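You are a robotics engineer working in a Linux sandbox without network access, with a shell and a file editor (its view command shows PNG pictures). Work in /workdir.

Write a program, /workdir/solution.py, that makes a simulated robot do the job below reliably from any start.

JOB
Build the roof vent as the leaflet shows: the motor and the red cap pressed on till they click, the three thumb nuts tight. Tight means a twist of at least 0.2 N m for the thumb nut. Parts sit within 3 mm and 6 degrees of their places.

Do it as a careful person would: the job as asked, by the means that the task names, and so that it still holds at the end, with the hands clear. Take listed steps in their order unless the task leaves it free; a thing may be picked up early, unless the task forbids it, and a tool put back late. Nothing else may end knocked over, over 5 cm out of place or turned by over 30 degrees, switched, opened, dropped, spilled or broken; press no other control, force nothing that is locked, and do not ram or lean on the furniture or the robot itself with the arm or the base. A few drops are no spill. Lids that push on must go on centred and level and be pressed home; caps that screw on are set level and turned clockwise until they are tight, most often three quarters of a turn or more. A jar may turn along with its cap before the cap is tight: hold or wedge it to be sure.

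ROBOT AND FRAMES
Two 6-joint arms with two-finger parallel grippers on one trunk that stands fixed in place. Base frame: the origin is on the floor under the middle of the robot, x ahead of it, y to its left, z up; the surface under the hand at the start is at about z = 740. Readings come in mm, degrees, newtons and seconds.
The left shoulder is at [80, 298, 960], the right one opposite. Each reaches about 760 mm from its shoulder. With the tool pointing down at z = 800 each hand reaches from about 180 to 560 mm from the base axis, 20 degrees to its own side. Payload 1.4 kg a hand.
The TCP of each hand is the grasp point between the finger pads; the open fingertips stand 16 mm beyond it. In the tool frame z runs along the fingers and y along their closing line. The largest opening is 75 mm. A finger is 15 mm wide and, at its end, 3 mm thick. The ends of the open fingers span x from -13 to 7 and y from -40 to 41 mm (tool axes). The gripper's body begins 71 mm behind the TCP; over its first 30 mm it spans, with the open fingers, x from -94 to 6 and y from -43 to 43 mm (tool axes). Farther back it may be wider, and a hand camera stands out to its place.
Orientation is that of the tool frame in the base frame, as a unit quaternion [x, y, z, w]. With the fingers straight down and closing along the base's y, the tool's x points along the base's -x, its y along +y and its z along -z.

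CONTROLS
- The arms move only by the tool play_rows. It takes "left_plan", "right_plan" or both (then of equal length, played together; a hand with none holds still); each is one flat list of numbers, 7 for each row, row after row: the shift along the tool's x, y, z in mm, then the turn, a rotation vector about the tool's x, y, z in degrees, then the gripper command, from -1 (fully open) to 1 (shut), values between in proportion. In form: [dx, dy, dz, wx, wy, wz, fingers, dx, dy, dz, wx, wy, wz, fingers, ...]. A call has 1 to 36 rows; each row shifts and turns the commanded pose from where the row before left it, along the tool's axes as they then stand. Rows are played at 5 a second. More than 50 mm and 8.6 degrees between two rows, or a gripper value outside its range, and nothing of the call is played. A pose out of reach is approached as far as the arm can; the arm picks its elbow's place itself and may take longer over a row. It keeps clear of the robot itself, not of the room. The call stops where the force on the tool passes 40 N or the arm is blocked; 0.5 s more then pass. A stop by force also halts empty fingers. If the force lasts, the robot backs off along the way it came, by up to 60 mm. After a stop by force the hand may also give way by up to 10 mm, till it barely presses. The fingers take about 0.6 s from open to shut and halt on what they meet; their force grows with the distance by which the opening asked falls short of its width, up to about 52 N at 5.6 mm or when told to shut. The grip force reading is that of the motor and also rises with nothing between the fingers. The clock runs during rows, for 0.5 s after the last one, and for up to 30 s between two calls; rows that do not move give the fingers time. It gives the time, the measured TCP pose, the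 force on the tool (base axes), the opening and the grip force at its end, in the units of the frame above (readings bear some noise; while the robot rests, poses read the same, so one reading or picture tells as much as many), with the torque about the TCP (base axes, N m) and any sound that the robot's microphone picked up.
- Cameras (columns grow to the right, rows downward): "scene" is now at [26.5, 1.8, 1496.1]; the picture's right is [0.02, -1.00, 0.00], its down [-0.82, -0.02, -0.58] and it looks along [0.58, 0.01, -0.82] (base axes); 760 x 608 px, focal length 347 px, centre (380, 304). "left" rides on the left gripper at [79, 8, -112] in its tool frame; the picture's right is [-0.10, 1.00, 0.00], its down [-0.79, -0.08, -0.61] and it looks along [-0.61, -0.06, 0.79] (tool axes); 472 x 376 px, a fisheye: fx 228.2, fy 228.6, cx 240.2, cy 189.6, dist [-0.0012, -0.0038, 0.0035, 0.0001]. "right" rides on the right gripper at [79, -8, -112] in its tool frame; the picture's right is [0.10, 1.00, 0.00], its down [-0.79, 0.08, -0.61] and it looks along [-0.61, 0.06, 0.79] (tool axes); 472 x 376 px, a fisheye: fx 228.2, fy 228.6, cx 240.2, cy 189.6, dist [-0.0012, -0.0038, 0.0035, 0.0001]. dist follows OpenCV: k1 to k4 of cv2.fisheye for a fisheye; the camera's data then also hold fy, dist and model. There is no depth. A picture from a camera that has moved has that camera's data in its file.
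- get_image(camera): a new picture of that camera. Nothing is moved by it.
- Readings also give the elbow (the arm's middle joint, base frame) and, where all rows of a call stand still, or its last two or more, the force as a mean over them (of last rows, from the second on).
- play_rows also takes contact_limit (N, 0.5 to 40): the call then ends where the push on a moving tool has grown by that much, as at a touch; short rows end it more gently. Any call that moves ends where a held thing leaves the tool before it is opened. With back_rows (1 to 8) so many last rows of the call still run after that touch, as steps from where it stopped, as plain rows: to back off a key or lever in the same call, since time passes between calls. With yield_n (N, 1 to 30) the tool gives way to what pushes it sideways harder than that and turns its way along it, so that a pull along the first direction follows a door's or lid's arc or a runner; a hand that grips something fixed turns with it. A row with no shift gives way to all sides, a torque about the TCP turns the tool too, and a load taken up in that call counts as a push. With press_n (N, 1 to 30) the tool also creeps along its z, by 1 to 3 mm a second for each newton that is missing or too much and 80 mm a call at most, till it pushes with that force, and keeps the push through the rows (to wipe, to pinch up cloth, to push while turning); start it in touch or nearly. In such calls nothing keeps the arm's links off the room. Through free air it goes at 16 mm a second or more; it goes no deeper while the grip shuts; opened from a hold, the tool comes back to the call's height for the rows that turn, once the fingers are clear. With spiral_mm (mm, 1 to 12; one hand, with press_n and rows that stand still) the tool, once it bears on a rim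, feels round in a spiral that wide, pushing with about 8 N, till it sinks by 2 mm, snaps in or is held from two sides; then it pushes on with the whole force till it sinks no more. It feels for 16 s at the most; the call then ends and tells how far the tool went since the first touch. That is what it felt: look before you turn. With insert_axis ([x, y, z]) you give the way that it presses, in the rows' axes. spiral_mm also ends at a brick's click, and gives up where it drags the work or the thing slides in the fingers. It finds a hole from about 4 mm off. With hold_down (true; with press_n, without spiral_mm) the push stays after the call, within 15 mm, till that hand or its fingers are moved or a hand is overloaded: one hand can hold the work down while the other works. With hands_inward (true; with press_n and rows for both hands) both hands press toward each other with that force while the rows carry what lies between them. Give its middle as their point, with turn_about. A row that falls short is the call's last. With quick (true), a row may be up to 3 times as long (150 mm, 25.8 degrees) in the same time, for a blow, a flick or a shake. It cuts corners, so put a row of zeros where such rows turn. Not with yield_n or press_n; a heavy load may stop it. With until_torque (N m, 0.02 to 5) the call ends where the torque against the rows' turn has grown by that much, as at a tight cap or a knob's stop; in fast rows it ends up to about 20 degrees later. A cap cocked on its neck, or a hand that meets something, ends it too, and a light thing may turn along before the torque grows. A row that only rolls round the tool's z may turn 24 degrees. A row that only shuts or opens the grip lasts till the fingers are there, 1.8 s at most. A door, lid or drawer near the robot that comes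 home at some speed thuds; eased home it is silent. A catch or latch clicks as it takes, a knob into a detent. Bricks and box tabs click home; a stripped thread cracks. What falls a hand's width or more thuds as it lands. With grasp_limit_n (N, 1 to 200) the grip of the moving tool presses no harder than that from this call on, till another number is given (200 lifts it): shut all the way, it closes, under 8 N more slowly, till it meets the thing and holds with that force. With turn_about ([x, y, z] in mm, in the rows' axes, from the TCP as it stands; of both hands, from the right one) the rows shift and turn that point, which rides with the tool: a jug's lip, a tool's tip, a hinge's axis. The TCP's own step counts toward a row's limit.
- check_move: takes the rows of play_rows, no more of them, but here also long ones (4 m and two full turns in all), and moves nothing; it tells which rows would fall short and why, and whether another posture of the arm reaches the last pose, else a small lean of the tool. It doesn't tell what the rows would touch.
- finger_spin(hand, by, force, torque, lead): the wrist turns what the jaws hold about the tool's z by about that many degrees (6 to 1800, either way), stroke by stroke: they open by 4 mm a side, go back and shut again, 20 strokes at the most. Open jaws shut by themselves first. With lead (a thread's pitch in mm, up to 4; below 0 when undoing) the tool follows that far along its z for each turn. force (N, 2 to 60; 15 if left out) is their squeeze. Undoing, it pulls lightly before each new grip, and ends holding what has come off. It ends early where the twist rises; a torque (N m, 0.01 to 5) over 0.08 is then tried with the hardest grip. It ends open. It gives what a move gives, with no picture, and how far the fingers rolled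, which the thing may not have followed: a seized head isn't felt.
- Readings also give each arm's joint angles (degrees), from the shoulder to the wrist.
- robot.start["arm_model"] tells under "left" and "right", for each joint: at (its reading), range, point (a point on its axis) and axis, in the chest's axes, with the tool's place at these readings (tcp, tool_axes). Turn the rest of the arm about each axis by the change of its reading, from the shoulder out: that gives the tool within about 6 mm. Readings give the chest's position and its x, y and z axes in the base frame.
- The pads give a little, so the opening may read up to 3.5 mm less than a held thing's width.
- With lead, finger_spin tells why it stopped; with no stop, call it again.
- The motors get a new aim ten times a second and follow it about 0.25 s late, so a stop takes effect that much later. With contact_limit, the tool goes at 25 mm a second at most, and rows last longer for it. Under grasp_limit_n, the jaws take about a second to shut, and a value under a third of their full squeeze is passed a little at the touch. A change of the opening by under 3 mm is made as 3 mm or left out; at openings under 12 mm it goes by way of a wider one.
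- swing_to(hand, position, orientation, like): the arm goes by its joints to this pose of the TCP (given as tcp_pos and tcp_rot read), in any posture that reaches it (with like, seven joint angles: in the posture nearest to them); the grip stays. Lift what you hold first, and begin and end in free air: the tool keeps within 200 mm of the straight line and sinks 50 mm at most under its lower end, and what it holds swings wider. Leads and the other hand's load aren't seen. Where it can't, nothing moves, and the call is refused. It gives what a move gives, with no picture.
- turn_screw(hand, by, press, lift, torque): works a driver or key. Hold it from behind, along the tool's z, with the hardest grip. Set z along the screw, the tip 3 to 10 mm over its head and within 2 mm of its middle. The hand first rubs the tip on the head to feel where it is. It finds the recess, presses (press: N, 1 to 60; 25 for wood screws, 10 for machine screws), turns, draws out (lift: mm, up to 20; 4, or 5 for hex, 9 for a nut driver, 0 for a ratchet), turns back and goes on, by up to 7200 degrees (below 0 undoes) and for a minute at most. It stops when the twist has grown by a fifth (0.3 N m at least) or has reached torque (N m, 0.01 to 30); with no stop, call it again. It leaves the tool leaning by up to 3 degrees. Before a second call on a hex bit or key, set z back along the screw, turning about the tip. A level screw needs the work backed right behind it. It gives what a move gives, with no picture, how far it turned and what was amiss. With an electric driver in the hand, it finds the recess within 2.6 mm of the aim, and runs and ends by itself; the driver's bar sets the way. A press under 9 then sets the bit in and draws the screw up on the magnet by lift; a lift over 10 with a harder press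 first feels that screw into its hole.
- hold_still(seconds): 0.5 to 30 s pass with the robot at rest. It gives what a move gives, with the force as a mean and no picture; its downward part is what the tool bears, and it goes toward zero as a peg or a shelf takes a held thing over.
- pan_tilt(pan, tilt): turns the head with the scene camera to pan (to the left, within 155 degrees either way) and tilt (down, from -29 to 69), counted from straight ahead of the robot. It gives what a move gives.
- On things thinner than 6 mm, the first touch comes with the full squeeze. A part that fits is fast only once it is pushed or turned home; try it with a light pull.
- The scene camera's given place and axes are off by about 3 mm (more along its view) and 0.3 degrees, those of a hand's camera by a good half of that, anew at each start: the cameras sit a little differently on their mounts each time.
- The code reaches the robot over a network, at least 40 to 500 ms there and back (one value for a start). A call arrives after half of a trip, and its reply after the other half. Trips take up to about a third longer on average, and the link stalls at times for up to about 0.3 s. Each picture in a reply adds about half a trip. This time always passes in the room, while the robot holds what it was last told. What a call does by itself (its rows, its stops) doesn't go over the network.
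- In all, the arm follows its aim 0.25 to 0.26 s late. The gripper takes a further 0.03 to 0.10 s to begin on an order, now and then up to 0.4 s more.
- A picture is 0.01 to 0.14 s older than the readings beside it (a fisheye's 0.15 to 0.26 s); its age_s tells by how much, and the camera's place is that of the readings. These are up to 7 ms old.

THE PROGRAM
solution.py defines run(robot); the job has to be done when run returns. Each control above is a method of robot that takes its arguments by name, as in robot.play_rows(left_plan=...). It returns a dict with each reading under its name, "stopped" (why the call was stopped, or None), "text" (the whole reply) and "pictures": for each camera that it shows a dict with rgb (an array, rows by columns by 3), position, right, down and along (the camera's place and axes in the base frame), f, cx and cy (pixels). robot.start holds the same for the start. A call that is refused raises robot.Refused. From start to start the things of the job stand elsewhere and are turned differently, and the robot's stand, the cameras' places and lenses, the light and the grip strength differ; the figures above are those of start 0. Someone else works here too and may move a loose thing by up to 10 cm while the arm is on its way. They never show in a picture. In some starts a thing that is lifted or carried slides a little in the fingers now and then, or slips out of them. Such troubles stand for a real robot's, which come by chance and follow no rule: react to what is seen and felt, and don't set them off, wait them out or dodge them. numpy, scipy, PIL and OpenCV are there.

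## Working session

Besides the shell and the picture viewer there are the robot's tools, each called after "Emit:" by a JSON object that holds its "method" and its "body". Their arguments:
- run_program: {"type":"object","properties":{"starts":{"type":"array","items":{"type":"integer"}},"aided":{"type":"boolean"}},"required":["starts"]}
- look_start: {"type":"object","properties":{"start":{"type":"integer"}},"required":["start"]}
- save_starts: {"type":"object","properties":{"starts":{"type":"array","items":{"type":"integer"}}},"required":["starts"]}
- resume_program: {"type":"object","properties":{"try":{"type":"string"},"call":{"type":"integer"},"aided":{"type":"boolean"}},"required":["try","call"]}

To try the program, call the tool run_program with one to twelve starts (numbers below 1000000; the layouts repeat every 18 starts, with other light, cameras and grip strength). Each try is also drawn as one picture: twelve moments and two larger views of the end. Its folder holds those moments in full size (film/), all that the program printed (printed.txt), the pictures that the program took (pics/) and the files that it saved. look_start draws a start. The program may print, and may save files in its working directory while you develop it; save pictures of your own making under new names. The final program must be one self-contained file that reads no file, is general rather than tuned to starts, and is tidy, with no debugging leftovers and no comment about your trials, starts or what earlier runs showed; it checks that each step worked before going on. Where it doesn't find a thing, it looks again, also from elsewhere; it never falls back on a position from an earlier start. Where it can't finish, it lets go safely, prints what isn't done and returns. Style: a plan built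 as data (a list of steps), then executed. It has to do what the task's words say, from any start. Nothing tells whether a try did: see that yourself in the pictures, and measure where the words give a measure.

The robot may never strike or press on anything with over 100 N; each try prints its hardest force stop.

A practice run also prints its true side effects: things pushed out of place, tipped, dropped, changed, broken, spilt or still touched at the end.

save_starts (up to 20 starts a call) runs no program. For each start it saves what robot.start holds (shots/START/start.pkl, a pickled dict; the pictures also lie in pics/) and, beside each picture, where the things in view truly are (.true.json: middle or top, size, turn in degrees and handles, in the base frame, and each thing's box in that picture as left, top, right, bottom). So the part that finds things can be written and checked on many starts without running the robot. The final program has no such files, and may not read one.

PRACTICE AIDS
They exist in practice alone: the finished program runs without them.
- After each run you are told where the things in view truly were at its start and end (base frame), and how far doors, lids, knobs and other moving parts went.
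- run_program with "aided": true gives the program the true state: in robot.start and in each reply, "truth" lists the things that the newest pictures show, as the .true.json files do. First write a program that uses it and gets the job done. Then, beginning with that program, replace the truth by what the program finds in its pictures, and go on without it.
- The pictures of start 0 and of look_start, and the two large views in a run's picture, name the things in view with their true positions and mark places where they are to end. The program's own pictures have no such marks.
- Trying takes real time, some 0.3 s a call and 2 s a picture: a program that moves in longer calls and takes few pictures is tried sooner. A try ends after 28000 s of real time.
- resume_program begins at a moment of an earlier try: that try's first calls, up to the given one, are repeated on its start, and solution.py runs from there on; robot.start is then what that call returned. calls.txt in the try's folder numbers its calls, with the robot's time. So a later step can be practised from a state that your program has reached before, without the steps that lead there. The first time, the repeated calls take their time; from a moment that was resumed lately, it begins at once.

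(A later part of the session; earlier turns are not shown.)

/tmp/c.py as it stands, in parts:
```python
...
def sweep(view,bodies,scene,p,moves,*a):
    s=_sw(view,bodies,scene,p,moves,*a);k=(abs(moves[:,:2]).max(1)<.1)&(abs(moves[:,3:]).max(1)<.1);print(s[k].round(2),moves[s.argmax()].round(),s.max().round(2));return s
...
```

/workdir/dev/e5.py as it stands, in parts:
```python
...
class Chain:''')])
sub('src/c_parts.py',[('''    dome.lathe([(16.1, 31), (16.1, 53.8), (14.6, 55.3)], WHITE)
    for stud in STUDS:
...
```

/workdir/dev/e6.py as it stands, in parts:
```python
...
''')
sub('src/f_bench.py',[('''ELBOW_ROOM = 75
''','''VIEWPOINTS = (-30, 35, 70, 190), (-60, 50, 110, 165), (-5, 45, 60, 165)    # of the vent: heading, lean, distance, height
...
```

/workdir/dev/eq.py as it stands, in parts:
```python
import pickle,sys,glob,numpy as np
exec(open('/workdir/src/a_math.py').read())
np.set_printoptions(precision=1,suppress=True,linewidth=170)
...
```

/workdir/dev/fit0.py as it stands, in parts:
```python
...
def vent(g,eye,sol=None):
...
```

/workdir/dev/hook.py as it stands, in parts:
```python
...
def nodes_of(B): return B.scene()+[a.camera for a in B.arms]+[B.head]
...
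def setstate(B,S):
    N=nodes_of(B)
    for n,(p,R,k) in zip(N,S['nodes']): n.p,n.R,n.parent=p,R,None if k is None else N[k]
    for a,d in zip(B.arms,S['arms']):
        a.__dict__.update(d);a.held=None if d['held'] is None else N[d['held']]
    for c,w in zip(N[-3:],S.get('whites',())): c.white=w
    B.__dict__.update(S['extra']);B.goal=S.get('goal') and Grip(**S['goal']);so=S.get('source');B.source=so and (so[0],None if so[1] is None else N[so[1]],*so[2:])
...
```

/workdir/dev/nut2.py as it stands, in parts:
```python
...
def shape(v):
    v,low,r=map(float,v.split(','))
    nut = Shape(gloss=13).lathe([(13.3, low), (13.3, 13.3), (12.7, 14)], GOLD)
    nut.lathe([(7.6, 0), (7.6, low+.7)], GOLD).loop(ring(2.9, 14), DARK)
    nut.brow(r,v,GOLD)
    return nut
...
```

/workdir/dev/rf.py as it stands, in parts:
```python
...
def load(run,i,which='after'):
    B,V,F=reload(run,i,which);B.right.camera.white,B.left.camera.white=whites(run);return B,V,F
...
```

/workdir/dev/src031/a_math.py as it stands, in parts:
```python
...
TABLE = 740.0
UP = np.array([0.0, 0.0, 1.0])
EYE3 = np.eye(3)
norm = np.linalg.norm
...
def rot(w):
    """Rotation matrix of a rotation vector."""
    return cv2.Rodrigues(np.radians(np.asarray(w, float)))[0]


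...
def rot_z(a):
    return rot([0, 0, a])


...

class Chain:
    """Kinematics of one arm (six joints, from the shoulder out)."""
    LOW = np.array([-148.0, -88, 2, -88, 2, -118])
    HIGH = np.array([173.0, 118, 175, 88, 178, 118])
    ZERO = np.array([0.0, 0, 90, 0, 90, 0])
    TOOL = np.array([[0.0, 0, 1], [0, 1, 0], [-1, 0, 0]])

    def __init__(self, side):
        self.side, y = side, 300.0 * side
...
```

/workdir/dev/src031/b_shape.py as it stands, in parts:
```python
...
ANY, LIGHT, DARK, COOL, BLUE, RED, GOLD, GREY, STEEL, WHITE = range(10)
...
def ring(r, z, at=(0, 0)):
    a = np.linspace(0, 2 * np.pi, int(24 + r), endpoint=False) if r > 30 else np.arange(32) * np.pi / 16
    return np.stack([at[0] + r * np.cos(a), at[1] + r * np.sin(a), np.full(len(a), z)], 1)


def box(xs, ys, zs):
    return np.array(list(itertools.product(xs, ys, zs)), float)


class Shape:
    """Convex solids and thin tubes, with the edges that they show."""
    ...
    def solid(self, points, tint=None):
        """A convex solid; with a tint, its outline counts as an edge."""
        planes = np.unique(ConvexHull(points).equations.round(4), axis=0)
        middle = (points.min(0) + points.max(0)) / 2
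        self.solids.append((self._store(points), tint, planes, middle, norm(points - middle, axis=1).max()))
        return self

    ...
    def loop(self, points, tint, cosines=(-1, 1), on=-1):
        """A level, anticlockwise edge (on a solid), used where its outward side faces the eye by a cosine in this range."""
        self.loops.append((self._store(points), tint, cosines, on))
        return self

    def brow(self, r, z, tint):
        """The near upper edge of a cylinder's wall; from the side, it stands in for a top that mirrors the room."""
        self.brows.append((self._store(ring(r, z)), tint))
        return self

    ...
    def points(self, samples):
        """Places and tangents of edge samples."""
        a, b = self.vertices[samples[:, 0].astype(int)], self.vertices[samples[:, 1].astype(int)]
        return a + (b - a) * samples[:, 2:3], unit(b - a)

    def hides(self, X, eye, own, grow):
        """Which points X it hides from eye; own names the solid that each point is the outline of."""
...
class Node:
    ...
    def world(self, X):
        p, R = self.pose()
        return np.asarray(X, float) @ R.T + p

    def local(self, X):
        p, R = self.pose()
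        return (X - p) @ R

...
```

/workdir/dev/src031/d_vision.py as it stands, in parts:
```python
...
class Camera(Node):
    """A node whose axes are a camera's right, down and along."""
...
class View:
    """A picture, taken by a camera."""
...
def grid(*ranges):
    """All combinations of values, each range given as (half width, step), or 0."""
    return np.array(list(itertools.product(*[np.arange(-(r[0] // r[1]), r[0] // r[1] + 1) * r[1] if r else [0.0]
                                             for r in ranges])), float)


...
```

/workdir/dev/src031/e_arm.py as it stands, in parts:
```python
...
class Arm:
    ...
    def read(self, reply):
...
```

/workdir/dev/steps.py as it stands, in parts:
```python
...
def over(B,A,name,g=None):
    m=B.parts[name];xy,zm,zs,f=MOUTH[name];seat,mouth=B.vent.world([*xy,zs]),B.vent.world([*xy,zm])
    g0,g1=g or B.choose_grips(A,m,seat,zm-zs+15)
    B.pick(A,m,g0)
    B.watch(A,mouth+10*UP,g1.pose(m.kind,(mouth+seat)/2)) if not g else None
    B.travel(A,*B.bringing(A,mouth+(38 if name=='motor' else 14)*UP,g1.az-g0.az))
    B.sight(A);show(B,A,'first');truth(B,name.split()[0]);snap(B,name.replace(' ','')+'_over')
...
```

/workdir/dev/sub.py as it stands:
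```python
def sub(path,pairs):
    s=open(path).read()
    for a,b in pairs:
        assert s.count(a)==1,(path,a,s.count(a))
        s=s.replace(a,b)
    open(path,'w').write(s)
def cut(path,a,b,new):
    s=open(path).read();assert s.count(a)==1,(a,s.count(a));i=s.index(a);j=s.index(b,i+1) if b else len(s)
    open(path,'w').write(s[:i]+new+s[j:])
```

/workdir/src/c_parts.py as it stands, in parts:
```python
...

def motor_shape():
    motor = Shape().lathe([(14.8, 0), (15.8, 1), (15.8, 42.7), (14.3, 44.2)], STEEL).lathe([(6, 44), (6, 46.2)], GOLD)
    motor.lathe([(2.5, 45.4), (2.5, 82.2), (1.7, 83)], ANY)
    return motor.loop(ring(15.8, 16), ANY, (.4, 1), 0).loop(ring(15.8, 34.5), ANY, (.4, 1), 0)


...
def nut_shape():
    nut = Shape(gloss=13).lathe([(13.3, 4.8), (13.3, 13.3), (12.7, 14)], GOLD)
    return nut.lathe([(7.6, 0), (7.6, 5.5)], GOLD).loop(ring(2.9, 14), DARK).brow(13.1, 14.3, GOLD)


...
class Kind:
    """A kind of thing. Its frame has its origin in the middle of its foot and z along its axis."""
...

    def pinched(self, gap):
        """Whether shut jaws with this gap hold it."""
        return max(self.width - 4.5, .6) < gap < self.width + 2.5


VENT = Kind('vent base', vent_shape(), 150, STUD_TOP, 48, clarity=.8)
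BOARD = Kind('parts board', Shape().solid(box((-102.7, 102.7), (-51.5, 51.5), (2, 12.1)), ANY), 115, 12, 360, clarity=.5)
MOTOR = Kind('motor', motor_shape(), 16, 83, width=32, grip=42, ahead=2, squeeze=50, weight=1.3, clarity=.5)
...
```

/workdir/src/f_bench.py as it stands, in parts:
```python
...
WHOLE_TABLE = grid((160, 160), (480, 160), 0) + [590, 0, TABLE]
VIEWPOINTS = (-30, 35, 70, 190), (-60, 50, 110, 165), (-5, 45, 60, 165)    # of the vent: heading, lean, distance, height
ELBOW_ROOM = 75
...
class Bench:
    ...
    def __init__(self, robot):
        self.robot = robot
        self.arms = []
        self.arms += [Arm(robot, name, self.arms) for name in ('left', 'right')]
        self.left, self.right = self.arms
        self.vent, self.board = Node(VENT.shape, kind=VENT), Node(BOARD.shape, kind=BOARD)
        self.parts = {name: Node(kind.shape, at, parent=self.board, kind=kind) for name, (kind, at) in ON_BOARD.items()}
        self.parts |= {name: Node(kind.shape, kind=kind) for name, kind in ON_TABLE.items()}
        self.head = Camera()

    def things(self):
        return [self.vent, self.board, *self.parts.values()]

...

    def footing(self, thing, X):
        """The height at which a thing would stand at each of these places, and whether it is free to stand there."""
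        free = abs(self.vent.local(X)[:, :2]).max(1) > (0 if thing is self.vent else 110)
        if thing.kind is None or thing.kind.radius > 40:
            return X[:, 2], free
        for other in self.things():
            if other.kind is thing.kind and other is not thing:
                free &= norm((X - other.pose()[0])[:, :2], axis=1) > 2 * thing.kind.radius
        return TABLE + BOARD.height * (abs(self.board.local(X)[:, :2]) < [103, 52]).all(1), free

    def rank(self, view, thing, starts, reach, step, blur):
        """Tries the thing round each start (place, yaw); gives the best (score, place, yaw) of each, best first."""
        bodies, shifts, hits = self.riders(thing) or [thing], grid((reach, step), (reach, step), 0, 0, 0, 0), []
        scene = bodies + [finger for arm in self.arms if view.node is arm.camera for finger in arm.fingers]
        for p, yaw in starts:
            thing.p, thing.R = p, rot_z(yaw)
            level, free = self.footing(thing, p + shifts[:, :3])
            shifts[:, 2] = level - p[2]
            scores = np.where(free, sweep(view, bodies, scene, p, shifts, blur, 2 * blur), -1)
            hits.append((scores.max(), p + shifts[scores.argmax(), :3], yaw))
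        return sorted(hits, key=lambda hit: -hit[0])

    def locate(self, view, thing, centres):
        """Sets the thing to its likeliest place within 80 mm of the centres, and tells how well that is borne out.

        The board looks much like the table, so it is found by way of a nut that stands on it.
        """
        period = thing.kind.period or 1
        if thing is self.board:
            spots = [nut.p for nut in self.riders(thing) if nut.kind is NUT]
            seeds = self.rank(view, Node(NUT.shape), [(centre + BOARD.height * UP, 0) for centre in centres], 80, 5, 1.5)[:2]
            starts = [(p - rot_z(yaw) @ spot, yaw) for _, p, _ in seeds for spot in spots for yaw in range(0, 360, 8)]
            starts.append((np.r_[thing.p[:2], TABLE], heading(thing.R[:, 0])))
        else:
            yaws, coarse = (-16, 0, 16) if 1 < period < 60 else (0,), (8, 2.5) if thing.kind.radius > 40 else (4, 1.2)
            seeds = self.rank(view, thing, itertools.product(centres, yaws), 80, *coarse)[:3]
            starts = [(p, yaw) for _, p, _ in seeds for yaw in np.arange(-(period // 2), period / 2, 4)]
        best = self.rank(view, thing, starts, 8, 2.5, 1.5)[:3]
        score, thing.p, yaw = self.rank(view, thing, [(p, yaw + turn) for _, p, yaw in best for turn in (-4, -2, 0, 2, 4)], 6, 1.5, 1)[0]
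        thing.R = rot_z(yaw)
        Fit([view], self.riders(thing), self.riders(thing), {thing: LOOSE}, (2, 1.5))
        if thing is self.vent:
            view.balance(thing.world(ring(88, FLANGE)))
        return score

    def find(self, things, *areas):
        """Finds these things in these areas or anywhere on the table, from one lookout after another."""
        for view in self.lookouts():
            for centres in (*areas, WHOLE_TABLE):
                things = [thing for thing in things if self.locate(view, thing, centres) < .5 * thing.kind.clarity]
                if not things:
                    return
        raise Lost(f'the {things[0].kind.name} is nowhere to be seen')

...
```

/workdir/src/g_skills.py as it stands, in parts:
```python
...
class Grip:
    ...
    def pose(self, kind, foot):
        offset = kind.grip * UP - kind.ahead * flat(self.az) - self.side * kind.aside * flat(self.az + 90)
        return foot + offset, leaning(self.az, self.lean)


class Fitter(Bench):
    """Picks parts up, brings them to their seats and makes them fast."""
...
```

Emit:
{"method": "run_program", "body": {"starts": [170,171,172,173,174,175,176,177,178,179], "aided": true}}

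```text
start 170: the program ran to its end; ended at 246 s after 117 calls; force stops 0; side effects: none; picture: runs/033_start170/film.png
truly, at the start (base frame, mm): fan wheel middle [668.0, 184.0, 752.0], turned -87.0 degrees; fly screen middle [702.0, 356.0, 764.0], turned -77.0 degrees; vent dome middle [533.0, -286.0, 768.0], turned -109.0 degrees; spacer sleeve middle [536.0, 294.0, 777.0], turned -99.0 degrees; spacer sleeve middle [529.0, 244.0, 777.0], turned -99.0 degrees; spacer sleeve middle [521.0, 195.0, 777.0], turned -99.0 degrees; fan motor middle [540.0, 346.0, 786.0], turned -99.0 degrees; shaft cap middle [485.0, 354.0, 761.0], turned -99.0 degrees; thumb nut middle [481.0, 302.0, 759.0], turned -99.0 degrees; thumb nut middle [473.0, 253.0, 759.0], turned -99.0 degrees; thumb nut middle [466.0, 204.0, 759.0], turned -99.0 degrees; parts board middle [505.0, 273.0, 752.0], turned -99.0 degrees
truly, at the end (base frame, mm): fan wheel middle [668.0, 184.0, 752.0], turned -87.0 degrees; fly screen middle [705.0, 353.0, 764.0], turned -78.0 degrees; vent dome middle [533.0, -286.0, 768.0], turned -109.0 degrees; spacer sleeve middle [536.0, 294.0, 777.0], turned -99.0 degrees; spacer sleeve middle [528.0, 245.0, 777.0], turned -99.0 degrees; spacer sleeve middle [564.0, 165.0, 746.0], turned -144.0 degrees; fan motor middle [602.0, 343.0, 756.0], turned -82.0 degrees; shaft cap middle [500.0, 322.0, 761.0], turned -176.0 degrees; thumb nut middle [480.0, 303.0, 759.0], turned -99.0 degrees; thumb nut middle [415.0, 56.0, 748.0], turned 49.0 degrees; thumb nut middle [465.0, 204.0, 759.0], turned -99.0 degrees; parts board middle [504.0, 274.0, 752.0], turned -99.0 degrees; leaflet middle [877.0, 26.0, 873.0], turned -98.0 degrees

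start 171: the program ran to its end; ended at 256 s after 117 calls; force stops 0; side effects: none; picture: runs/033_start171/film.png
truly, at the start (base frame, mm): fan wheel middle [615.0, 181.0, 752.0], turned -80.0 degrees; fly screen middle [641.0, 380.0, 764.0], turned -76.0 degrees; vent dome middle [454.0, -272.0, 768.0], turned -104.0 degrees; spacer sleeve middle [456.0, 311.0, 777.0], turned -80.0 degrees; spacer sleeve middle [465.0, 262.0, 777.0], turned -80.0 degrees; spacer sleeve middle [474.0, 212.0, 777.0], turned -80.0 degrees; fan motor middle [443.0, 361.0, 786.0], turned -80.0 degrees; shaft cap middle [388.0, 352.0, 761.0], turned -80.0 degrees; thumb nut middle [401.0, 301.0, 759.0], turned -80.0 degrees; thumb nut middle [410.0, 252.0, 759.0], turned -80.0 degrees; thumb nut middle [419.0, 203.0, 759.0], turned -80.0 degrees; parts board middle [433.0, 281.0, 752.0], turned -80.0 degrees
truly, at the end (base frame, mm): fan wheel middle [570.0, 300.0, 752.0], turned -156.0 degrees; fly screen middle [644.0, 394.0, 764.0], turned -80.0 degrees; vent dome middle [454.0, -272.0, 768.0], turned -104.0 degrees; spacer sleeve middle [444.0, 311.0, 777.0], turned -75.0 degrees; spacer sleeve middle [464.0, 262.0, 777.0], turned -80.0 degrees; spacer sleeve middle [473.0, 213.0, 777.0], turned -80.0 degrees; fan motor middle [501.0, 376.0, 757.0], turned -78.0 degrees; shaft cap middle [409.0, 328.0, 761.0], turned -85.0 degrees; thumb nut middle [400.0, 301.0, 759.0], turned -80.0 degrees; thumb nut middle [296.0, 227.0, 747.0], turned 135.0 degrees; thumb nut middle [418.0, 203.0, 759.0], turned -80.0 degrees; parts board middle [432.0, 281.0, 752.0], turned -80.0 degrees

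start 172: the program ran to its end; ended at 239 s after 123 calls; force stops 0; side effects: none; picture: runs/033_start172/film.png
truly, at the start (base frame, mm): fan wheel middle [728.0, 182.0, 752.0], turned -97.0 degrees; fly screen middle [751.0, 363.0, 764.0], turned -102.0 degrees; vent dome middle [588.0, -280.0, 768.0], turned -109.0 degrees; spacer sleeve middle [486.0, 291.0, 777.0], turned -111.0 degrees; spacer sleeve middle [468.0, 245.0, 777.0], turned -111.0 degrees; spacer sleeve middle [450.0, 198.0, 777.0], turned -111.0 degrees; fan motor middle [501.0, 341.0, 786.0], turned -111.0 degrees; shaft cap middle [449.0, 361.0, 761.0], turned -111.0 degrees; thumb nut middle [434.0, 311.0, 759.0], turned -111.0 degrees; thumb nut middle [416.0, 265.0, 759.0], turned -111.0 degrees; thumb nut middle [398.0, 218.0, 759.0], turned -111.0 degrees; parts board middle [451.0, 278.0, 752.0], turned -111.0 degrees
truly, at the end (base frame, mm): fan wheel middle [728.0, 182.0, 752.0], turned -97.0 degrees; fly screen middle [756.0, 366.0, 764.0], turned -101.0 degrees; vent dome middle [588.0, -280.0, 768.0], turned -109.0 degrees; spacer sleeve middle [486.0, 291.0, 777.0], turned -111.0 degrees; spacer sleeve middle [468.0, 245.0, 777.0], turned -111.0 degrees; spacer sleeve middle [481.0, 157.0, 765.0], turned -114.0 degrees; fan motor middle [573.0, 250.0, 756.0], turned -111.0 degrees; shaft cap middle [452.0, 362.0, 761.0], turned -111.0 degrees; thumb nut middle [434.0, 312.0, 759.0], turned -111.0 degrees; thumb nut middle [403.0, 267.0, 761.0], turned -111.0 degrees; thumb nut middle [397.0, 219.0, 759.0], turned -111.0 degrees; parts board middle [451.0, 278.0, 752.0], turned -111.0 degrees

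start 173: the program ran to its end; ended at 270 s after 120 calls; force stops 0; side effects: none; picture: runs/033_start173/film.png
truly, at the start (base frame, mm): fan wheel middle [641.0, 197.0, 752.0], turned -88.0 degrees; fly screen middle [728.0, 356.0, 764.0], turned -77.0 degrees; vent dome middle [555.0, -262.0, 768.0], turned -63.0 degrees; spacer sleeve middle [460.0, 270.0, 777.0], turned -111.0 degrees; spacer sleeve middle [442.0, 223.0, 777.0], turned -111.0 degrees; spacer sleeve middle [424.0, 177.0, 777.0], turned -111.0 degrees; fan motor middle [475.0, 320.0, 786.0], turned -111.0 degrees; shaft cap middle [423.0, 340.0, 761.0], turned -111.0 degrees; thumb nut middle [408.0, 290.0, 759.0], turned -111.0 degrees; thumb nut middle [390.0, 244.0, 759.0], turned -111.0 degrees; thumb nut middle [372.0, 197.0, 759.0], turned -111.0 degrees; parts board middle [425.0, 257.0, 752.0], turned -111.0 degrees
truly, at the end (base frame, mm): fan wheel middle [643.0, 198.0, 752.0], turned -87.0 degrees; fly screen middle [728.0, 356.0, 764.0], turned -77.0 degrees; vent dome middle [555.0, -262.0, 768.0], turned -63.0 degrees; spacer sleeve middle [478.0, 183.0, 765.0], turned -122.0 degrees; spacer sleeve middle [442.0, 223.0, 777.0], turned -111.0 degrees; spacer sleeve middle [423.0, 177.0, 777.0], turned -111.0 degrees; fan motor middle [487.0, 281.0, 794.0], turned -117.0 degrees; shaft cap middle [431.0, 341.0, 761.0], turned -111.0 degrees; thumb nut middle [408.0, 290.0, 759.0], turned -111.0 degrees; thumb nut middle [389.0, 244.0, 759.0], turned -111.0 degrees; thumb nut middle [362.0, 198.0, 763.0], turned -109.0 degrees; parts board middle [425.0, 257.0, 752.0], turned -111.0 degrees; leaflet middle [852.0, -5.0, 873.0], turned -87.0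 degrees

start 174: the program ran to its end; ended at 231 s after 119 calls; force stops 0; side effects: none; picture: runs/033_start174/film.png
truly, at the start (base frame, mm): fan wheel middle [552.0, 223.0, 752.0], turned -102.0 degrees; fly screen middle [785.0, 354.0, 764.0], turned -78.0 degrees; vent dome middle [549.0, -275.0, 768.0], turned -60.0 degrees; spacer sleeve middle [425.0, 289.0, 777.0], turned -79.0 degrees; spacer sleeve middle [435.0, 240.0, 777.0], turned -79.0 degrees; spacer sleeve middle [444.0, 191.0, 777.0], turned -79.0 degrees; fan motor middle [411.0, 339.0, 786.0], turned -79.0 degrees; shaft cap middle [356.0, 328.0, 761.0], turned -79.0 degrees; thumb nut middle [370.0, 278.0, 759.0], turned -79.0 degrees; thumb nut middle [380.0, 229.0, 759.0], turned -79.0 degrees; thumb nut middle [390.0, 180.0, 759.0], turned -79.0 degrees; parts board middle [402.0, 259.0, 752.0], turned -79.0 degrees
truly, at the end (base frame, mm): fan wheel middle [552.0, 223.0, 752.0], turned -107.0 degrees; fly screen middle [785.0, 354.0, 764.0], turned -78.0 degrees; vent dome middle [549.0, -275.0, 768.0], turned -60.0 degrees; spacer sleeve middle [424.0, 289.0, 777.0], turned -80.0 degrees; spacer sleeve middle [483.0, 204.0, 753.0], turned 178.0 degrees; spacer sleeve middle [442.0, 191.0, 777.0], turned -80.0 degrees; fan motor middle [398.0, 338.0, 794.0], turned -79.0 degrees; shaft cap middle [383.0, 302.0, 761.0], turned -85.0 degrees; thumb nut middle [369.0, 279.0, 759.0], turned -79.0 degrees; thumb nut middle [378.0, 230.0, 759.0], turned -79.0 degrees; thumb nut middle [376.0, 184.0, 762.0], turned -84.0 degrees; parts board middle [401.0, 259.0, 752.0], turned -79.0 degrees; leaflet middle [873.0, 25.0, 873.0], turned -76.0 degrees

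start 175: the program ran to its end; ended at 209 s after 102 calls; force stops 0; side effects: none; picture: runs/033_start175/film.png
truly, at the start (base frame, mm): fan wheel middle [620.0, 295.0, 752.0], turned -83.0 degrees; fly screen middle [707.0, 477.0, 764.0], turned -94.0 degrees; vent dome middle [538.0, -199.0, 768.0], turned -68.0 degrees; spacer sleeve middle [436.0, 270.0, 777.0], turned -125.0 degrees; spacer sleeve middle [407.0, 229.0, 777.0], turned -125.0 degrees; spacer sleeve middle [378.0, 188.0, 777.0], turned -125.0 degrees; fan motor middle [462.0, 315.0, 786.0], turned -125.0 degrees; shaft cap middle [416.0, 347.0, 761.0], turned -125.0 degrees; thumb nut middle [390.0, 302.0, 759.0], turned -125.0 degrees; thumb nut middle [361.0, 261.0, 759.0], turned -125.0 degrees; thumb nut middle [332.0, 220.0, 759.0], turned -125.0 degrees; parts board middle [398.0, 265.0, 752.0], turned -125.0 degrees
truly, at the end (base frame, mm): fan wheel middle [620.0, 295.0, 752.0], turned -83.0 degrees; fly screen middle [707.0, 477.0, 764.0], turned -94.0 degrees; vent dome middle [533.0, -165.0, 768.0], turned -66.0 degrees; spacer sleeve middle [399.0, 276.0, 758.0], turned -100.0 degrees; spacer sleeve middle [407.0, 229.0, 777.0], turned -125.0 degrees; spacer sleeve middle [378.0, 188.0, 777.0], turned -125.0 degrees; fan motor middle [421.0, 321.0, 768.0], turned -104.0 degrees; shaft cap middle [414.0, 349.0, 761.0], turned -130.0 degrees; thumb nut middle [390.0, 302.0, 759.0], turned -125.0 degrees; thumb nut middle [361.0, 261.0, 759.0], turned -125.0 degrees; thumb nut middle [324.0, 218.0, 763.0], turned -118.0 degrees; parts board middle [398.0, 265.0, 752.0], turned -125.0 degrees; leaflet middle [911.0, 115.0, 873.0], turned -87.0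 degrees

start 176: the program ran to its end; ended at 229 s after 118 calls; force stops 0; side effects: none; picture: runs/033_start176/film.png
truly, at the start (base frame, mm): fan wheel middle [650.0, 228.0, 752.0], turned -102.0 degrees; fly screen middle [686.0, 380.0, 764.0], turned -96.0 degrees; vent dome middle [566.0, -233.0, 768.0], turned -54.0 degrees; spacer sleeve middle [535.0, 301.0, 777.0], turned -98.0 degrees; spacer sleeve middle [529.0, 252.0, 777.0], turned -98.0 degrees; spacer sleeve middle [522.0, 202.0, 777.0], turned -98.0 degrees; fan motor middle [538.0, 353.0, 786.0], turned -98.0 degrees; shaft cap middle [482.0, 361.0, 761.0], turned -98.0 degrees; thumb nut middle [480.0, 309.0, 759.0], turned -98.0 degrees; thumb nut middle [473.0, 259.0, 759.0], turned -98.0 degrees; thumb nut middle [466.0, 210.0, 759.0], turned -98.0 degrees; parts board middle [504.0, 280.0, 752.0], turned -98.0 degrees
truly, at the end (base frame, mm): fan wheel middle [655.0, 211.0, 752.0], turned -107.0 degrees; fly screen middle [686.0, 380.0, 764.0], turned -96.0 degrees; vent dome middle [566.0, -233.0, 768.0], turned -54.0 degrees; spacer sleeve middle [534.0, 301.0, 777.0], turned -98.0 degrees; spacer sleeve middle [558.0, 145.0, 746.0], turned -90.0 degrees; spacer sleeve middle [520.0, 202.0, 777.0], turned -98.0 degrees; fan motor middle [515.0, 350.0, 794.0], turned -98.0 degrees; shaft cap middle [475.0, 360.0, 761.0], turned -98.0 degrees; thumb nut middle [478.0, 309.0, 759.0], turned -98.0 degrees; thumb nut middle [470.0, 144.0, 748.0], turned 89.0 degrees; thumb nut middle [465.0, 210.0, 759.0], turned -98.0 degrees; parts board middle [503.0, 280.0, 752.0], turned -98.0 degrees; leaflet middle [856.0, 1.0, 873.0], turned -94.0 degrees

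start 177: the program ran to its end; ended at 232 s after 117 calls; force stops 0; side effects: none; picture: runs/033_start177/film.png
truly, at the start (base frame, mm): fan wheel middle [640.0, 209.0, 752.0], turned -101.0 degrees; fly screen middle [662.0, 379.0, 764.0], turned -82.0 degrees; vent dome middle [507.0, -246.0, 768.0], turned -105.0 degrees; spacer sleeve middle [480.0, 305.0, 777.0], turned -75.0 degrees; spacer sleeve middle [493.0, 256.0, 777.0], turned -75.0 degrees; spacer sleeve middle [507.0, 208.0, 777.0], turned -75.0 degrees; fan motor middle [463.0, 354.0, 786.0], turned -75.0 degrees; shaft cap middle [409.0, 339.0, 761.0], turned -75.0 degrees; thumb nut middle [426.0, 290.0, 759.0], turned -75.0 degrees; thumb nut middle [439.0, 242.0, 759.0], turned -75.0 degrees; thumb nut middle [453.0, 193.0, 759.0], turned -75.0 degrees; parts board middle [460.0, 273.0, 752.0], turned -75.0 degrees
truly, at the end (base frame, mm): fan wheel middle [639.0, 207.0, 752.0], turned -100.0 degrees; fly screen middle [668.0, 288.0, 771.0], turned -87.0 degrees; vent dome middle [507.0, -246.0, 768.0], turned -105.0 degrees; spacer sleeve middle [533.0, 248.0, 754.0], turned 47.0 degrees; spacer sleeve middle [492.0, 256.0, 777.0], turned -75.0 degrees; spacer sleeve middle [505.0, 208.0, 777.0], turned -75.0 degrees; fan motor middle [446.0, 352.0, 794.0], turned -75.0 degrees; shaft cap middle [408.0, 339.0, 761.0], turned -74.0 degrees; thumb nut middle [425.0, 290.0, 759.0], turned -75.0 degrees; thumb nut middle [438.0, 242.0, 759.0], turned -75.0 degrees; thumb nut middle [440.0, 196.0, 762.0], turned -80.0 degrees; parts board middle [459.0, 273.0, 752.0], turned -75.0 degrees; leaflet middle [838.0, -17.0, 873.0], turned -91.0 degrees

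start 178: the program ran to its end; ended at 244 s after 117 calls; force stops 0; side effects: none; picture: runs/033_start178/film.png
truly, at the start (base frame, mm): fan wheel middle [678.0, 179.0, 752.0], turned -101.0 degrees; fly screen middle [740.0, 376.0, 764.0], turned -98.0 degrees; vent dome middle [516.0, -309.0, 768.0], turned -84.0 degrees; spacer sleeve middle [493.0, 217.0, 777.0], turned -121.0 degrees; spacer sleeve middle [467.0, 174.0, 777.0], turned -121.0 degrees; spacer sleeve middle [441.0, 131.0, 777.0], turned -121.0 degrees; fan motor middle [516.0, 264.0, 786.0], turned -121.0 degrees; shaft cap middle [468.0, 293.0, 761.0], turned -121.0 degrees; thumb nut middle [445.0, 246.0, 759.0], turned -121.0 degrees; thumb nut middle [419.0, 203.0, 759.0], turned -121.0 degrees; thumb nut middle [393.0, 160.0, 759.0], turned -121.0 degrees; parts board middle [456.0, 210.0, 752.0], turned -121.0 degrees
truly, at the end (base frame, mm): fan wheel middle [678.0, 179.0, 752.0], turned -101.0 degrees; fly screen middle [744.0, 393.0, 764.0], turned -100.0 degrees; vent dome middle [516.0, -309.0, 768.0], turned -84.0 degrees; spacer sleeve middle [492.0, 217.0, 777.0], turned -121.0 degrees; spacer sleeve middle [504.0, 154.0, 746.0], turned -7.0 degrees; spacer sleeve middle [440.0, 132.0, 777.0], turned -121.0 degrees; fan motor middle [516.0, 263.0, 786.0], turned -123.0 degrees; shaft cap middle [486.0, 254.0, 761.0], turned -126.0 degrees; thumb nut middle [444.0, 246.0, 759.0], turned -121.0 degrees; thumb nut middle [418.0, 204.0, 759.0], turned -121.0 degrees; thumb nut middle [392.0, 161.0, 759.0], turned -122.0 degrees; parts board middle [455.0, 211.0, 752.0], turned -121.0 degrees

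start 179: the program ran to its end; ended at 277 s after 118 calls; force stops 0; side effects: none; picture: runs/033_start179/film.png
truly, at the start (base frame, mm): fan wheel middle [673.0, 218.0, 752.0], turned -120.0 degrees; fly screen middle [705.0, 378.0, 764.0], turned -103.0 degrees; vent dome middle [526.0, -303.0, 768.0], turned -88.0 degrees; spacer sleeve middle [493.0, 305.0, 777.0], turned -76.0 degrees; spacer sleeve middle [505.0, 256.0, 777.0], turned -76.0 degrees; spacer sleeve middle [517.0, 208.0, 777.0], turned -76.0 degrees; fan motor middle [477.0, 354.0, 786.0], turned -76.0 degrees; shaft cap middle [423.0, 341.0, 761.0], turned -76.0 degrees; thumb nut middle [439.0, 291.0, 759.0], turned -76.0 degrees; thumb nut middle [451.0, 243.0, 759.0], turned -76.0 degrees; thumb nut middle [463.0, 194.0, 759.0], turned -76.0 degrees; parts board middle [472.0, 274.0, 752.0], turned -76.0 degrees
truly, at the end (base frame, mm): fan wheel middle [673.0, 218.0, 752.0], turned -120.0 degrees; fly screen middle [705.0, 378.0, 764.0], turned -103.0 degrees; vent dome middle [494.0, -304.0, 768.0], turned -88.0 degrees; spacer sleeve middle [492.0, 305.0, 777.0], turned -76.0 degrees; spacer sleeve middle [505.0, 256.0, 777.0], turned -76.0 degrees; spacer sleeve middle [517.0, 208.0, 777.0], turned -76.0 degrees; fan motor middle [477.0, 355.0, 786.0], turned -76.0 degrees; shaft cap middle [419.0, 340.0, 761.0], turned -75.0 degrees; thumb nut middle [438.0, 291.0, 759.0], turned -76.0 degrees; thumb nut middle [450.0, 243.0, 759.0], turned -76.0 degrees; thumb nut middle [454.0, 196.0, 763.0], turned -82.0 degrees; parts board middle [471.0, 274.0, 752.0], turned -76.0 degrees
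```

```bash
cd /workdir; grep -H "DROP\|FAIL\|Error" runs/033_*/debug.txt | sed -E 's/runs.033_start//; s/.debug.txt:/ /; s/\.0//g; s/ +/ /g; s/\. / /g; s/\.\]/]/g; s/\[ /[/g' | sort -k4,4 -s
```

```text
170 [76] DROP cap row 8 from [510 280 890] to ([500, 322, 761], -175, 129) board [-48 -17 21]
171 [96] DROP cap row 8 from [450 243 902] to ([409, 328, 761], -85, 0) board [-52 -26 21]
172 [38] DROP cap row 6 from [471 296 890] to ([452, 362, 761], -111, 0) board [-79 -26 21]
173 [80] DROP cap row 7 from [450 275 896] to ([431, 341, 761], -111, 0) board [-77 -25 21]
174 [98] DROP cap row 8 from [421 243 903] to ([383, 302, 761], -85, 0) board [-42 -15 21]
176 [97] DROP cap row 3 from [478 364 871] to ([475, 360, 761], -98, 0) board [-72 -37 21]
177 [96] DROP cap row 5 from [409 332 886] to ([408, 339, 761], -74, 0) board [-83 -34 21]
178 [76] DROP cap row 7 from [496 161 897] to ([486, 254, 761], -126, 0) board [-55 -4 21]
179 [76] DROP cap row 3 from [419 335 823] to ([419, 340, 761], -75, 0) board [-82 -40 21]
175 [102] DROP dome row 7 from [531 -76 884] to ([533, -165, 768], -66, 0) board [281 352 28]
179 [118] DROP dome row 5 from [533 -260 884] to ([494, -304, 768], -88, 0) board [562 -121 28]
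170 [37] DROP motor row 5 from [551 298 882] to ([602, 344, 756], -82, 110) board [-86 81 16]
171 [56] DROP motor row 5 from [468 318 887] to ([501, 376, 757], -78, 111) board [-84 75 17]
172 [103] DROP motor row 8 from [520 180 891] to ([573, 250, 756], -111, 90) board [-19 127 16]
173 [100] DROP motor row 7 from [500 201 893] to ([487, 281, 794], -117, 0) board [-41 51 54]
174 [56] DROP motor row 4 from [415 340 887] to ([398, 338, 794], -79, 0) board [-75 8 54]
175 [37] DROP motor row 6 from [487 259 884] to ([421, 321, 768], -104, 89) board [-51 -16 28]
176 [56] DROP motor row 4 from [533 347 889] to ([515, 350, 794], -98, 0) board [-67 5 54]
177 [76] DROP motor row 4 from [460 345 886] to ([446, 352, 794], -75, 0) board [-85 8 54]
178 [37] DROP motor row 5 from [526 201 887] to ([516, 263, 786], -122, 0) board [-78 19 46]
179 [37] DROP motor row 6 from [506 269 889] to ([478, 354, 786], -76, 0) board [-82 22 46]
170 [97] DROP nut 1 row 8 from [492 111 886] to ([415, 56, 748], 49, 180) board [228 -61 8]
171 [37] DROP nut 1 row 6 from [432 197 891] to ([296, 227, 747], 135, 0) board [27 -152 7]
172 [61] DROP nut 1 row 3 from [399 268 839] to ([403, 267, 761], -111, 13) board [27 -39 21]
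173 [59] DROP nut 0 row 3 from [361 203 834] to ([362, 198, 763], -109, 39) board [82 -37 23]
174 [37] DROP nut 0 row 4 from [381 189 833] to ([376, 183, 762], -84, 34) board [72 -46 22]
175 [80] DROP nut 0 row 5 from [331 224 886] to ([324, 218, 763], -118, 40) board [89 -40 23]
176 [77] DROP nut 1 row 8 from [489 114 886] to ([470, 144, 748], 89, 180) board [143 -14 8]
177 [37] DROP nut 0 row 5 from [460 179 897] to ([440, 196, 762], -80, 34) board [63 -40 22]
178 [97] DROP nut 0 row 6 from [413 145 900] to ([392, 161, 759], -122, 0) board [73 -35 19]
179 [96] DROP nut 0 row 5 from [481 163 895] to ([454, 196, 763], -82, 39) board [67 -40 23]
170 [117] DROP screen row 3 from [697 354 857] to ([705, 353, 764], -78, 0) board [-109 181 24]
172 [123] DROP screen row 5 from [745 337 902] to ([756, 366, 764], -101, 0) board [-194 255 24]
177 [117] DROP screen row 8 from [655 191 884] to ([668, 288, 771], -87, 6) board [31 205 31]
178 [117] DROP screen row 5 from [737 342 890] to ([744, 393, 764], -100, 0) board [-306 148 24]
170 [55] DROP sleeve 0 row 4 from [524 180 889] to ([564, 165, 746], -144, 90) board [98 71 6]
171 [76] DROP sleeve 2 row 4 from [460 307 887] to ([444, 311, 777], -75, 0) board [-30 8 37]
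172 [83] DROP sleeve 0 row 8 from [511 84 907] to ([481, 157, 765], -114, 0) board [102 75 25]
173 [39] DROP sleeve 2 row 8 from [464 110 895] to ([478, 183, 765], -122, 0) board [54 78 25]
174 [76] DROP sleeve 1 row 7 from [471 129 892] to ([485, 200, 753], 157, 104) board [77 68 13]
175 [59] DROP sleeve 2 row 4 from [449 253 888] to ([399, 276, 758], -100, 90) board [-2 -8 18]
176 [37] DROP sleeve 1 row 6 from [515 157 884] to ([558, 145, 746], -90, 90) board [131 74 6]
177 [57] DROP sleeve 2 row 7 from [499 165 890] to ([533, 248, 754], 47, 107) board [38 65 14]
178 [56] DROP sleeve 1 row 7 from [519 79 888] to ([504, 154, 746], -7, 90) board [21 65 6]
179 [56] DROP sleeve 2 row 5 from [505 240 883] to ([492, 305, 777], -76, 0) board [-31 24 37]
175 [39] FAIL the red cap is not where it was
171 [117] DROP wheel row 8 from [589 33 886] to ([570, 300, 752], -156, 180) board [3 128 12]
173 [120] DROP wheel row 3 from [633 205 862] to ([643, 198, 752], -87, 0) board [-19 226 12]
174 [119] DROP wheel row 6 from [553 161 887] to ([552, 223, 752], -107, 0) board [66 136 12]
176 [118] DROP wheel row 7 from [621 115 884] to ([655, 211, 752], -107, 0) board [51 161 12]
```

```bash
cd /workdir && export OMP_NUM_THREADS=1 OPENBLAS_NUM_THREADS=1; cat dev/sub.py; python - <<'E'
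exec(open('dev/sub.py').read())
sub('src/a_math.py',[('''class Chain:''','''def tipped(az, tilt):
    """Axes whose z is tipped from straight up toward heading az."""
    return rot_z(az) @ rot([0, tilt, 0])


def tilt_of(R):
    return np.degrees(np.arccos(np.clip(R[2, 2], -1, 1)))


class Chain:''')])
sub('src/c_parts.py',[('''    def pinched(self, gap):''','''    @property
    def middle(self):
        return self.height / 2 * UP

    @property
    def tumbles(self):
        """Whether it is so slender that it may land any way up."""
        return self.radius < 40

    def pinched(self, gap):'''),
('''BOARD = Kind('parts board', Shape().solid(box((-102.7, 102.7), (-51.5, 51.5), (2, 12.1)), ANY), 115, 12, 360, clarity=.5)''',
 '''BOARD = Kind('parts board', board_shape(), 115, 12, 360, clarity=.5)'''),
('''def motor_shape():''','''def board_shape():
    board = Shape().solid(box((-102.7, 102.7), (-51.5, 51.5), (2, 12.1)), ANY)
    for x, y in itertools.product((75, 25, -25), (28, -28)):
        board.solid(box((x - 1.5, x + 1.5), (y - 1.5, y + 1.5), (12, 24)))     # the pegs
    return board


def motor_shape():'''),
(".loop(ring(2.9, 14), DARK).brow(",".loop(ring(2.9, 14), DARK).loop(ring(2.9, 0), DARK).brow(")])
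cut('src/f_bench.py','    def footing(self','    def rank(self','')
sub('src/f_bench.py',[('''            level, free = self.footing(thing, p + shifts[:, :3])
            shifts[:, 2] = level - p[2]
''','''            free = abs(self.vent.local(p + shifts[:, :3])[:, :2]).max(1) > (0 if thing is self.vent else 110)
'''),
('''            yaws, coarse = (-16, 0, 16) if 1 < period < 60 else (0,), (8, 2.5) if thing.kind.radius > 40 else (4, 1.2)
            seeds = self.rank(view, thing, itertools.product(centres, yaws), 80, *coarse)[:3]
''','''            seeds = self.rank(view, thing, itertools.product(centres, (-16, 0, 16) if period > 1 else (0,)), 80, 8, 2.5)[:3]
'''),
('''    def find(self, things, *areas):''','''    def ground(self, X):
        """The height of the table, or of the board, under these points."""
        return TABLE + BOARD.height * (abs(self.board.local(X)[..., :2]) < [103, 52]).all(-1)

    def shuffle(self, views, part, R, X, blur):
        """Scores a part with these axes at each of the places X of its middle."""
        middle = X.mean(0)
        part.p, part.R = middle - R @ part.kind.middle, R
        return sum(sweep(view, [part], [part], middle, np.c_[X - middle, 0 * X], blur, 2 * blur) for view in views) / len(views)

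    def glimpse(self, view, part, centres):
        """Like locate, but roughly, for a part that may have fallen over. The leaflet behind the vent is no place for it."""
        eye, hits = view.node.pose()[0], [(-1, part.world(part.kind.middle), part.R)]
        for centre in centres:
            X = centre + grid((80, 3), (80, 3), 0)
            X[:, 2] = self.ground(X) + min(part.kind.radius, part.kind.height / 2)
            ahead, aside = abs(self.vent.local(X)[:, :2]).T
            free = (np.maximum(ahead, aside) > 110) & ((X[:, 0] < self.vent.p[0] + 140) | (aside > 270))
            for other in self.things():
                if other is not part:
                    free &= ~other.shape.hides(other.local(X), other.local(eye), -1, 5 * other.kind.tumbles)
            for decoy in self.decoys:
                free &= norm((X - decoy)[:, :2], axis=1) > 20
            for R in ROUGH_POSTURES if free.any() else ():
                Y = X[free] + (R is EYE3) * max(part.kind.height / 2 - part.kind.radius, 0) * UP
                scores = self.shuffle([view], part, R, Y, 1)
                hits.append((scores.max(), Y[scores.argmax()], R))
        score, middle, part.R = max(hits, key=lambda hit: hit[0])
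        part.p = middle - part.R @ part.kind.middle
        return score

    def find(self, things, *areas):'''),
('''                things = [thing for thing in things if self.locate(view, thing, centres) < .5 * thing.kind.clarity]
''','''                things = [thing for thing in things
                          if (self.glimpse if thing.kind.tumbles else self.locate)(view, thing, centres) < .5 * thing.kind.clarity]
'''),
('''VIEWPOINTS = ''','''ROUGH_POSTURES = [EYE3, *[tipped(az, 90) for az in range(0, 360, 24)]]
VIEWPOINTS = '''),
('''        self.head = Camera()
''','''        self.head = Camera()
        self.decoys = []        # places where something else was taken for a lost part
''')])
E
cat > dev/gl.py <<'E'
exec(open('/workdir/dev/rf.py').read())
B=Fitter(Stub);ims=[]
for f in sorted(glob.glob('/workdir/runs/033_*/d_*.pkl'),key=lambda f:f.split('/')[-1]):
    D=pickle.load(open(f,'rb'));name=D['name'];part=B.parts[name]
    if not part.kind.tumbles or name.split()[0] not in sys.argv[1]: continue
    out=[]
    for k,im,ff,c,d,S in D['views']:
        setstate(B,S);N=nodes_of(B);v=View(dict(rgb=im,f=1,cx=0,cy=0),N[k]);v.f,v.centre,v.dist=ff,c,d
        T=[t for t in D['truth'] if name.split()[0] in t['name']];others=[o.world(o.kind.middle) for o in B.parts.values() if o.kind is part.kind and o is not part]
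        t=max(T,key=lambda t:min([norm(o-t['centre']) for o in others]+[999]))
        A=box((-70,70),(-70,70),(TABLE,))+D['at']*[1,1,0];B.decoys=[];s=B.glimpse(v,part,A);e=part.world(part.kind.middle)-t['centre']
        B.decoys=[t['centre']+x for x in grid((20,20),(20,20),0)];s2=B.glimpse(v,part,WHOLE_TABLE if len(out)!=1 else A);out.append(f'{s:.2f} {e.round().astype(int).tolist()} ({s2:.2f})')
    print(f.split('/')[-2][9:],name,t['tilt'],*out)
E
time (python dev/gl.py nut,cap > /tmp/a.txt & python dev/gl.py sleeve,motor > /tmp/b.txt; wait); cat /tmp/a.txt /tmp/b.txt
```

```text
def sub(path,pairs):
    s=open(path).read()
    for a,b in pairs:
        assert s.count(a)==1,(path,a,s.count(a))
        s=s.replace(a,b)
    open(path,'w').write(s)
def cut(path,a,b,new):
    s=open(path).read();assert s.count(a)==1,(a,s.count(a));i=s.index(a);j=s.index(b,i+1) if b else len(s)
    open(path,'w').write(s[:i]+new+s[j:])
177 cap 0 0.95 [0, -5, 0] (0.00) 0.97 [2, -3, 0] (0.00) 0.00 [-147, -155, -12] (0.00)
179 cap 0 1.00 [1, 2, 0] (0.00) 1.00 [1, 0, 0] (0.00) 0.00 [-148, -153, -12] (0.00)
176 cap 0 0.91 [-4, 0, 0] (0.00) 0.90 [-2, 0, 0] (0.00) 0.60 [-5, 5, 0] (0.00)
172 cap 0 0.87 [-3, -2, 0] (0.00) 0.90 [-3, -2, 0] (0.00) 0.00 [-129, -214, -12] (0.00)
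173 cap 0 0.94 [0, 4, 0] (0.02) 0.97 [0, 1, 0] (0.01) 0.00 [-129, -214, -12] (0.00)
178 cap 0 0.93 [3, -5, 0] (0.00) 0.91 [6, -2, 0] (0.00) 0.87 [2, -2, 0] (0.00)
170 cap 129 0.87 [6, 4, 0] (0.00) 0.88 [0, 1, 0] (0.00) 0.83 [5, 1, 0] (0.00)
174 cap 0 0.84 [1, 5, 0] (0.00) 0.88 [-2, 8, 0] (0.00) 0.00 [-110, -207, -12] (0.00)
171 cap 0 0.96 [7, 3, 0] (0.02) 0.96 [7, 3, 0] (0.00) 0.00 [-107, -233, -12] (0.00)
177 nut 0 34 0.71 [-2, -1, -3] (0.24) 0.82 [1, -1, -3] (0.19) 0.03 [42, -60, -15] (0.03)
179 nut 0 39 0.71 [-1, 1, -4] (0.28) 0.76 [-1, 1, -4] (0.31) 0.14 [37, -64, -16] (0.14)
176 nut 1 180 0.72 [-3, 4, -1] (0.23) 0.68 [-3, 4, -1] (0.19) 0.22 [11, 1, -1] (0.06)
172 nut 1 13 0.90 [-2, -1, -2] (0.19) 0.89 [-2, -1, -2] (0.18) 0.00 [75, -126, -14] (0.01)
175 nut 0 40 0.93 [5, 5, -4] (0.23) 0.88 [3, 5, -4] (0.27) 0.00 [-141, -142, -16] (0.12)
173 nut 0 39 0.77 [0, 4, -4] (0.18) 0.79 [0, 3, -4] (0.20) 0.00 [-149, -143, -16] (0.03)
178 nut 0 0 0.82 [2, -3, 0] (0.30) 0.78 [5, -3, 0] (0.23) 0.07 [91, -44, -12] (0.08)
170 nut 1 180 0.72 [1, -3, -1] (0.22) 0.67 [1, -3, -1] (0.25) 0.06 [72, 140, 11] (0.05)
174 nut 0 34 0.76 [0, 8, -3] (0.25) 0.78 [-2, 8, -3] (0.28) 0.00 [-143, -142, -15] (0.01)
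171 nut 1 0 0.71 [3, 1, 0] (0.24) 0.79 [6, 1, 0] (0.25) 0.03 [197, 79, 0] (0.07)
177 motor 0 0.28 [1, -9, 0] (0.36) 0.31 [1, -6, 0] (0.27) 0.17 [150, -11, -38] (0.66)
179 motor 0 0.25 [176, -128, -30] (0.37) 0.23 [176, -131, -30] (0.23) 0.21 [164, -3, -30] (0.59)
176 motor 0 0.29 [-7, 7, -26] (0.28) 0.33 [-7, 7, -26] (0.23) 0.65 [-10, -19, -26] (0.76)
172 motor 90 0.41 [-1, -3, 0] (0.33) 0.44 [-1, 0, 0] (0.31) 0.77 [-57, -18, 0] (0.73)
175 motor 89 0.40 [5, 8, 0] (0.36) 0.40 [2, 5, 0] (0.36) 0.14 [163, -7, -12] (0.47)
173 motor 0 0.28 [6, 8, -12] (0.37) 0.33 [-3, 2, 0] (0.26) 0.75 [-39, -99, -26] (0.69)
178 motor 0 0.24 [-3, -7, 8] (0.35) 0.26 [0, -4, 8] (0.22) 0.53 [0, -1, 8] (0.79)
170 motor 110 0.52 [13, -3, 0] (0.40) 0.45 [13, -6, 0] (0.41) 0.43 [-43, -9, 12] (0.52)
174 motor 0 0.27 [4, 7, 0] (0.31) 0.27 [1, 6, 0] (0.21) 0.22 [141, -104, -38] (0.42)
171 motor 111 0.38 [-38, -6, 11] (0.34) 0.39 [-38, -6, 11] (0.36) 0.28 [7, 0, -1] (0.60)
177 sleeve 2 107 0.60 [-9, 2, -7] (0.39) 0.60 [3, -1, -7] (0.40) 0.43 [3, -4, -7] (0.43)
179 sleeve 2 0 0.82 [3, 2, -1] (0.40) 0.77 [3, 2, -1] (0.43) 0.22 [5, -1, -1] (0.29)
176 sleeve 1 90 0.71 [0, 5, 1] (0.52) 0.68 [0, 2, 1] (0.41) 0.66 [0, 5, 1] (0.48)
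172 sleeve 0 0 0.62 [-1, 0, -1] (0.50) 0.66 [-1, 0, -1] (0.36) 0.53 [-13, -12, -18] (0.39)
175 sleeve 2 90 0.61 [4, 5, 1] (0.48) 0.69 [4, 5, 1] (0.45) 0.18 [195, 41, -11] (0.34)
173 sleeve 2 0 0.63 [-1, 3, -1] (0.48) 0.69 [2, 3, -1] (0.37) 0.38 [5, 6, -1] (0.36)
178 sleeve 1 90 0.51 [2, -5, 1] (0.48) 0.73 [5, -2, 1] (0.41) 0.66 [-16, -11, 1] (0.26)
170 sleeve 0 90 0.69 [6, -1, 1] (0.50) 0.70 [6, -4, 1] (0.46) 0.53 [3, -1, 1] (0.34)
174 sleeve 1 104 0.47 [11, 11, -6] (0.40) 0.55 [8, 11, -6] (0.44) 0.53 [-15, -219, -6] (0.51)
171 sleeve 2 0 0.84 [8, 4, -1] (0.44) 0.80 [8, 4, -1] (0.45) 0.32 [35, 57, -1] (0.52)
real	7m11.726s
user	9m33.327s
sys	0m4.165s
```

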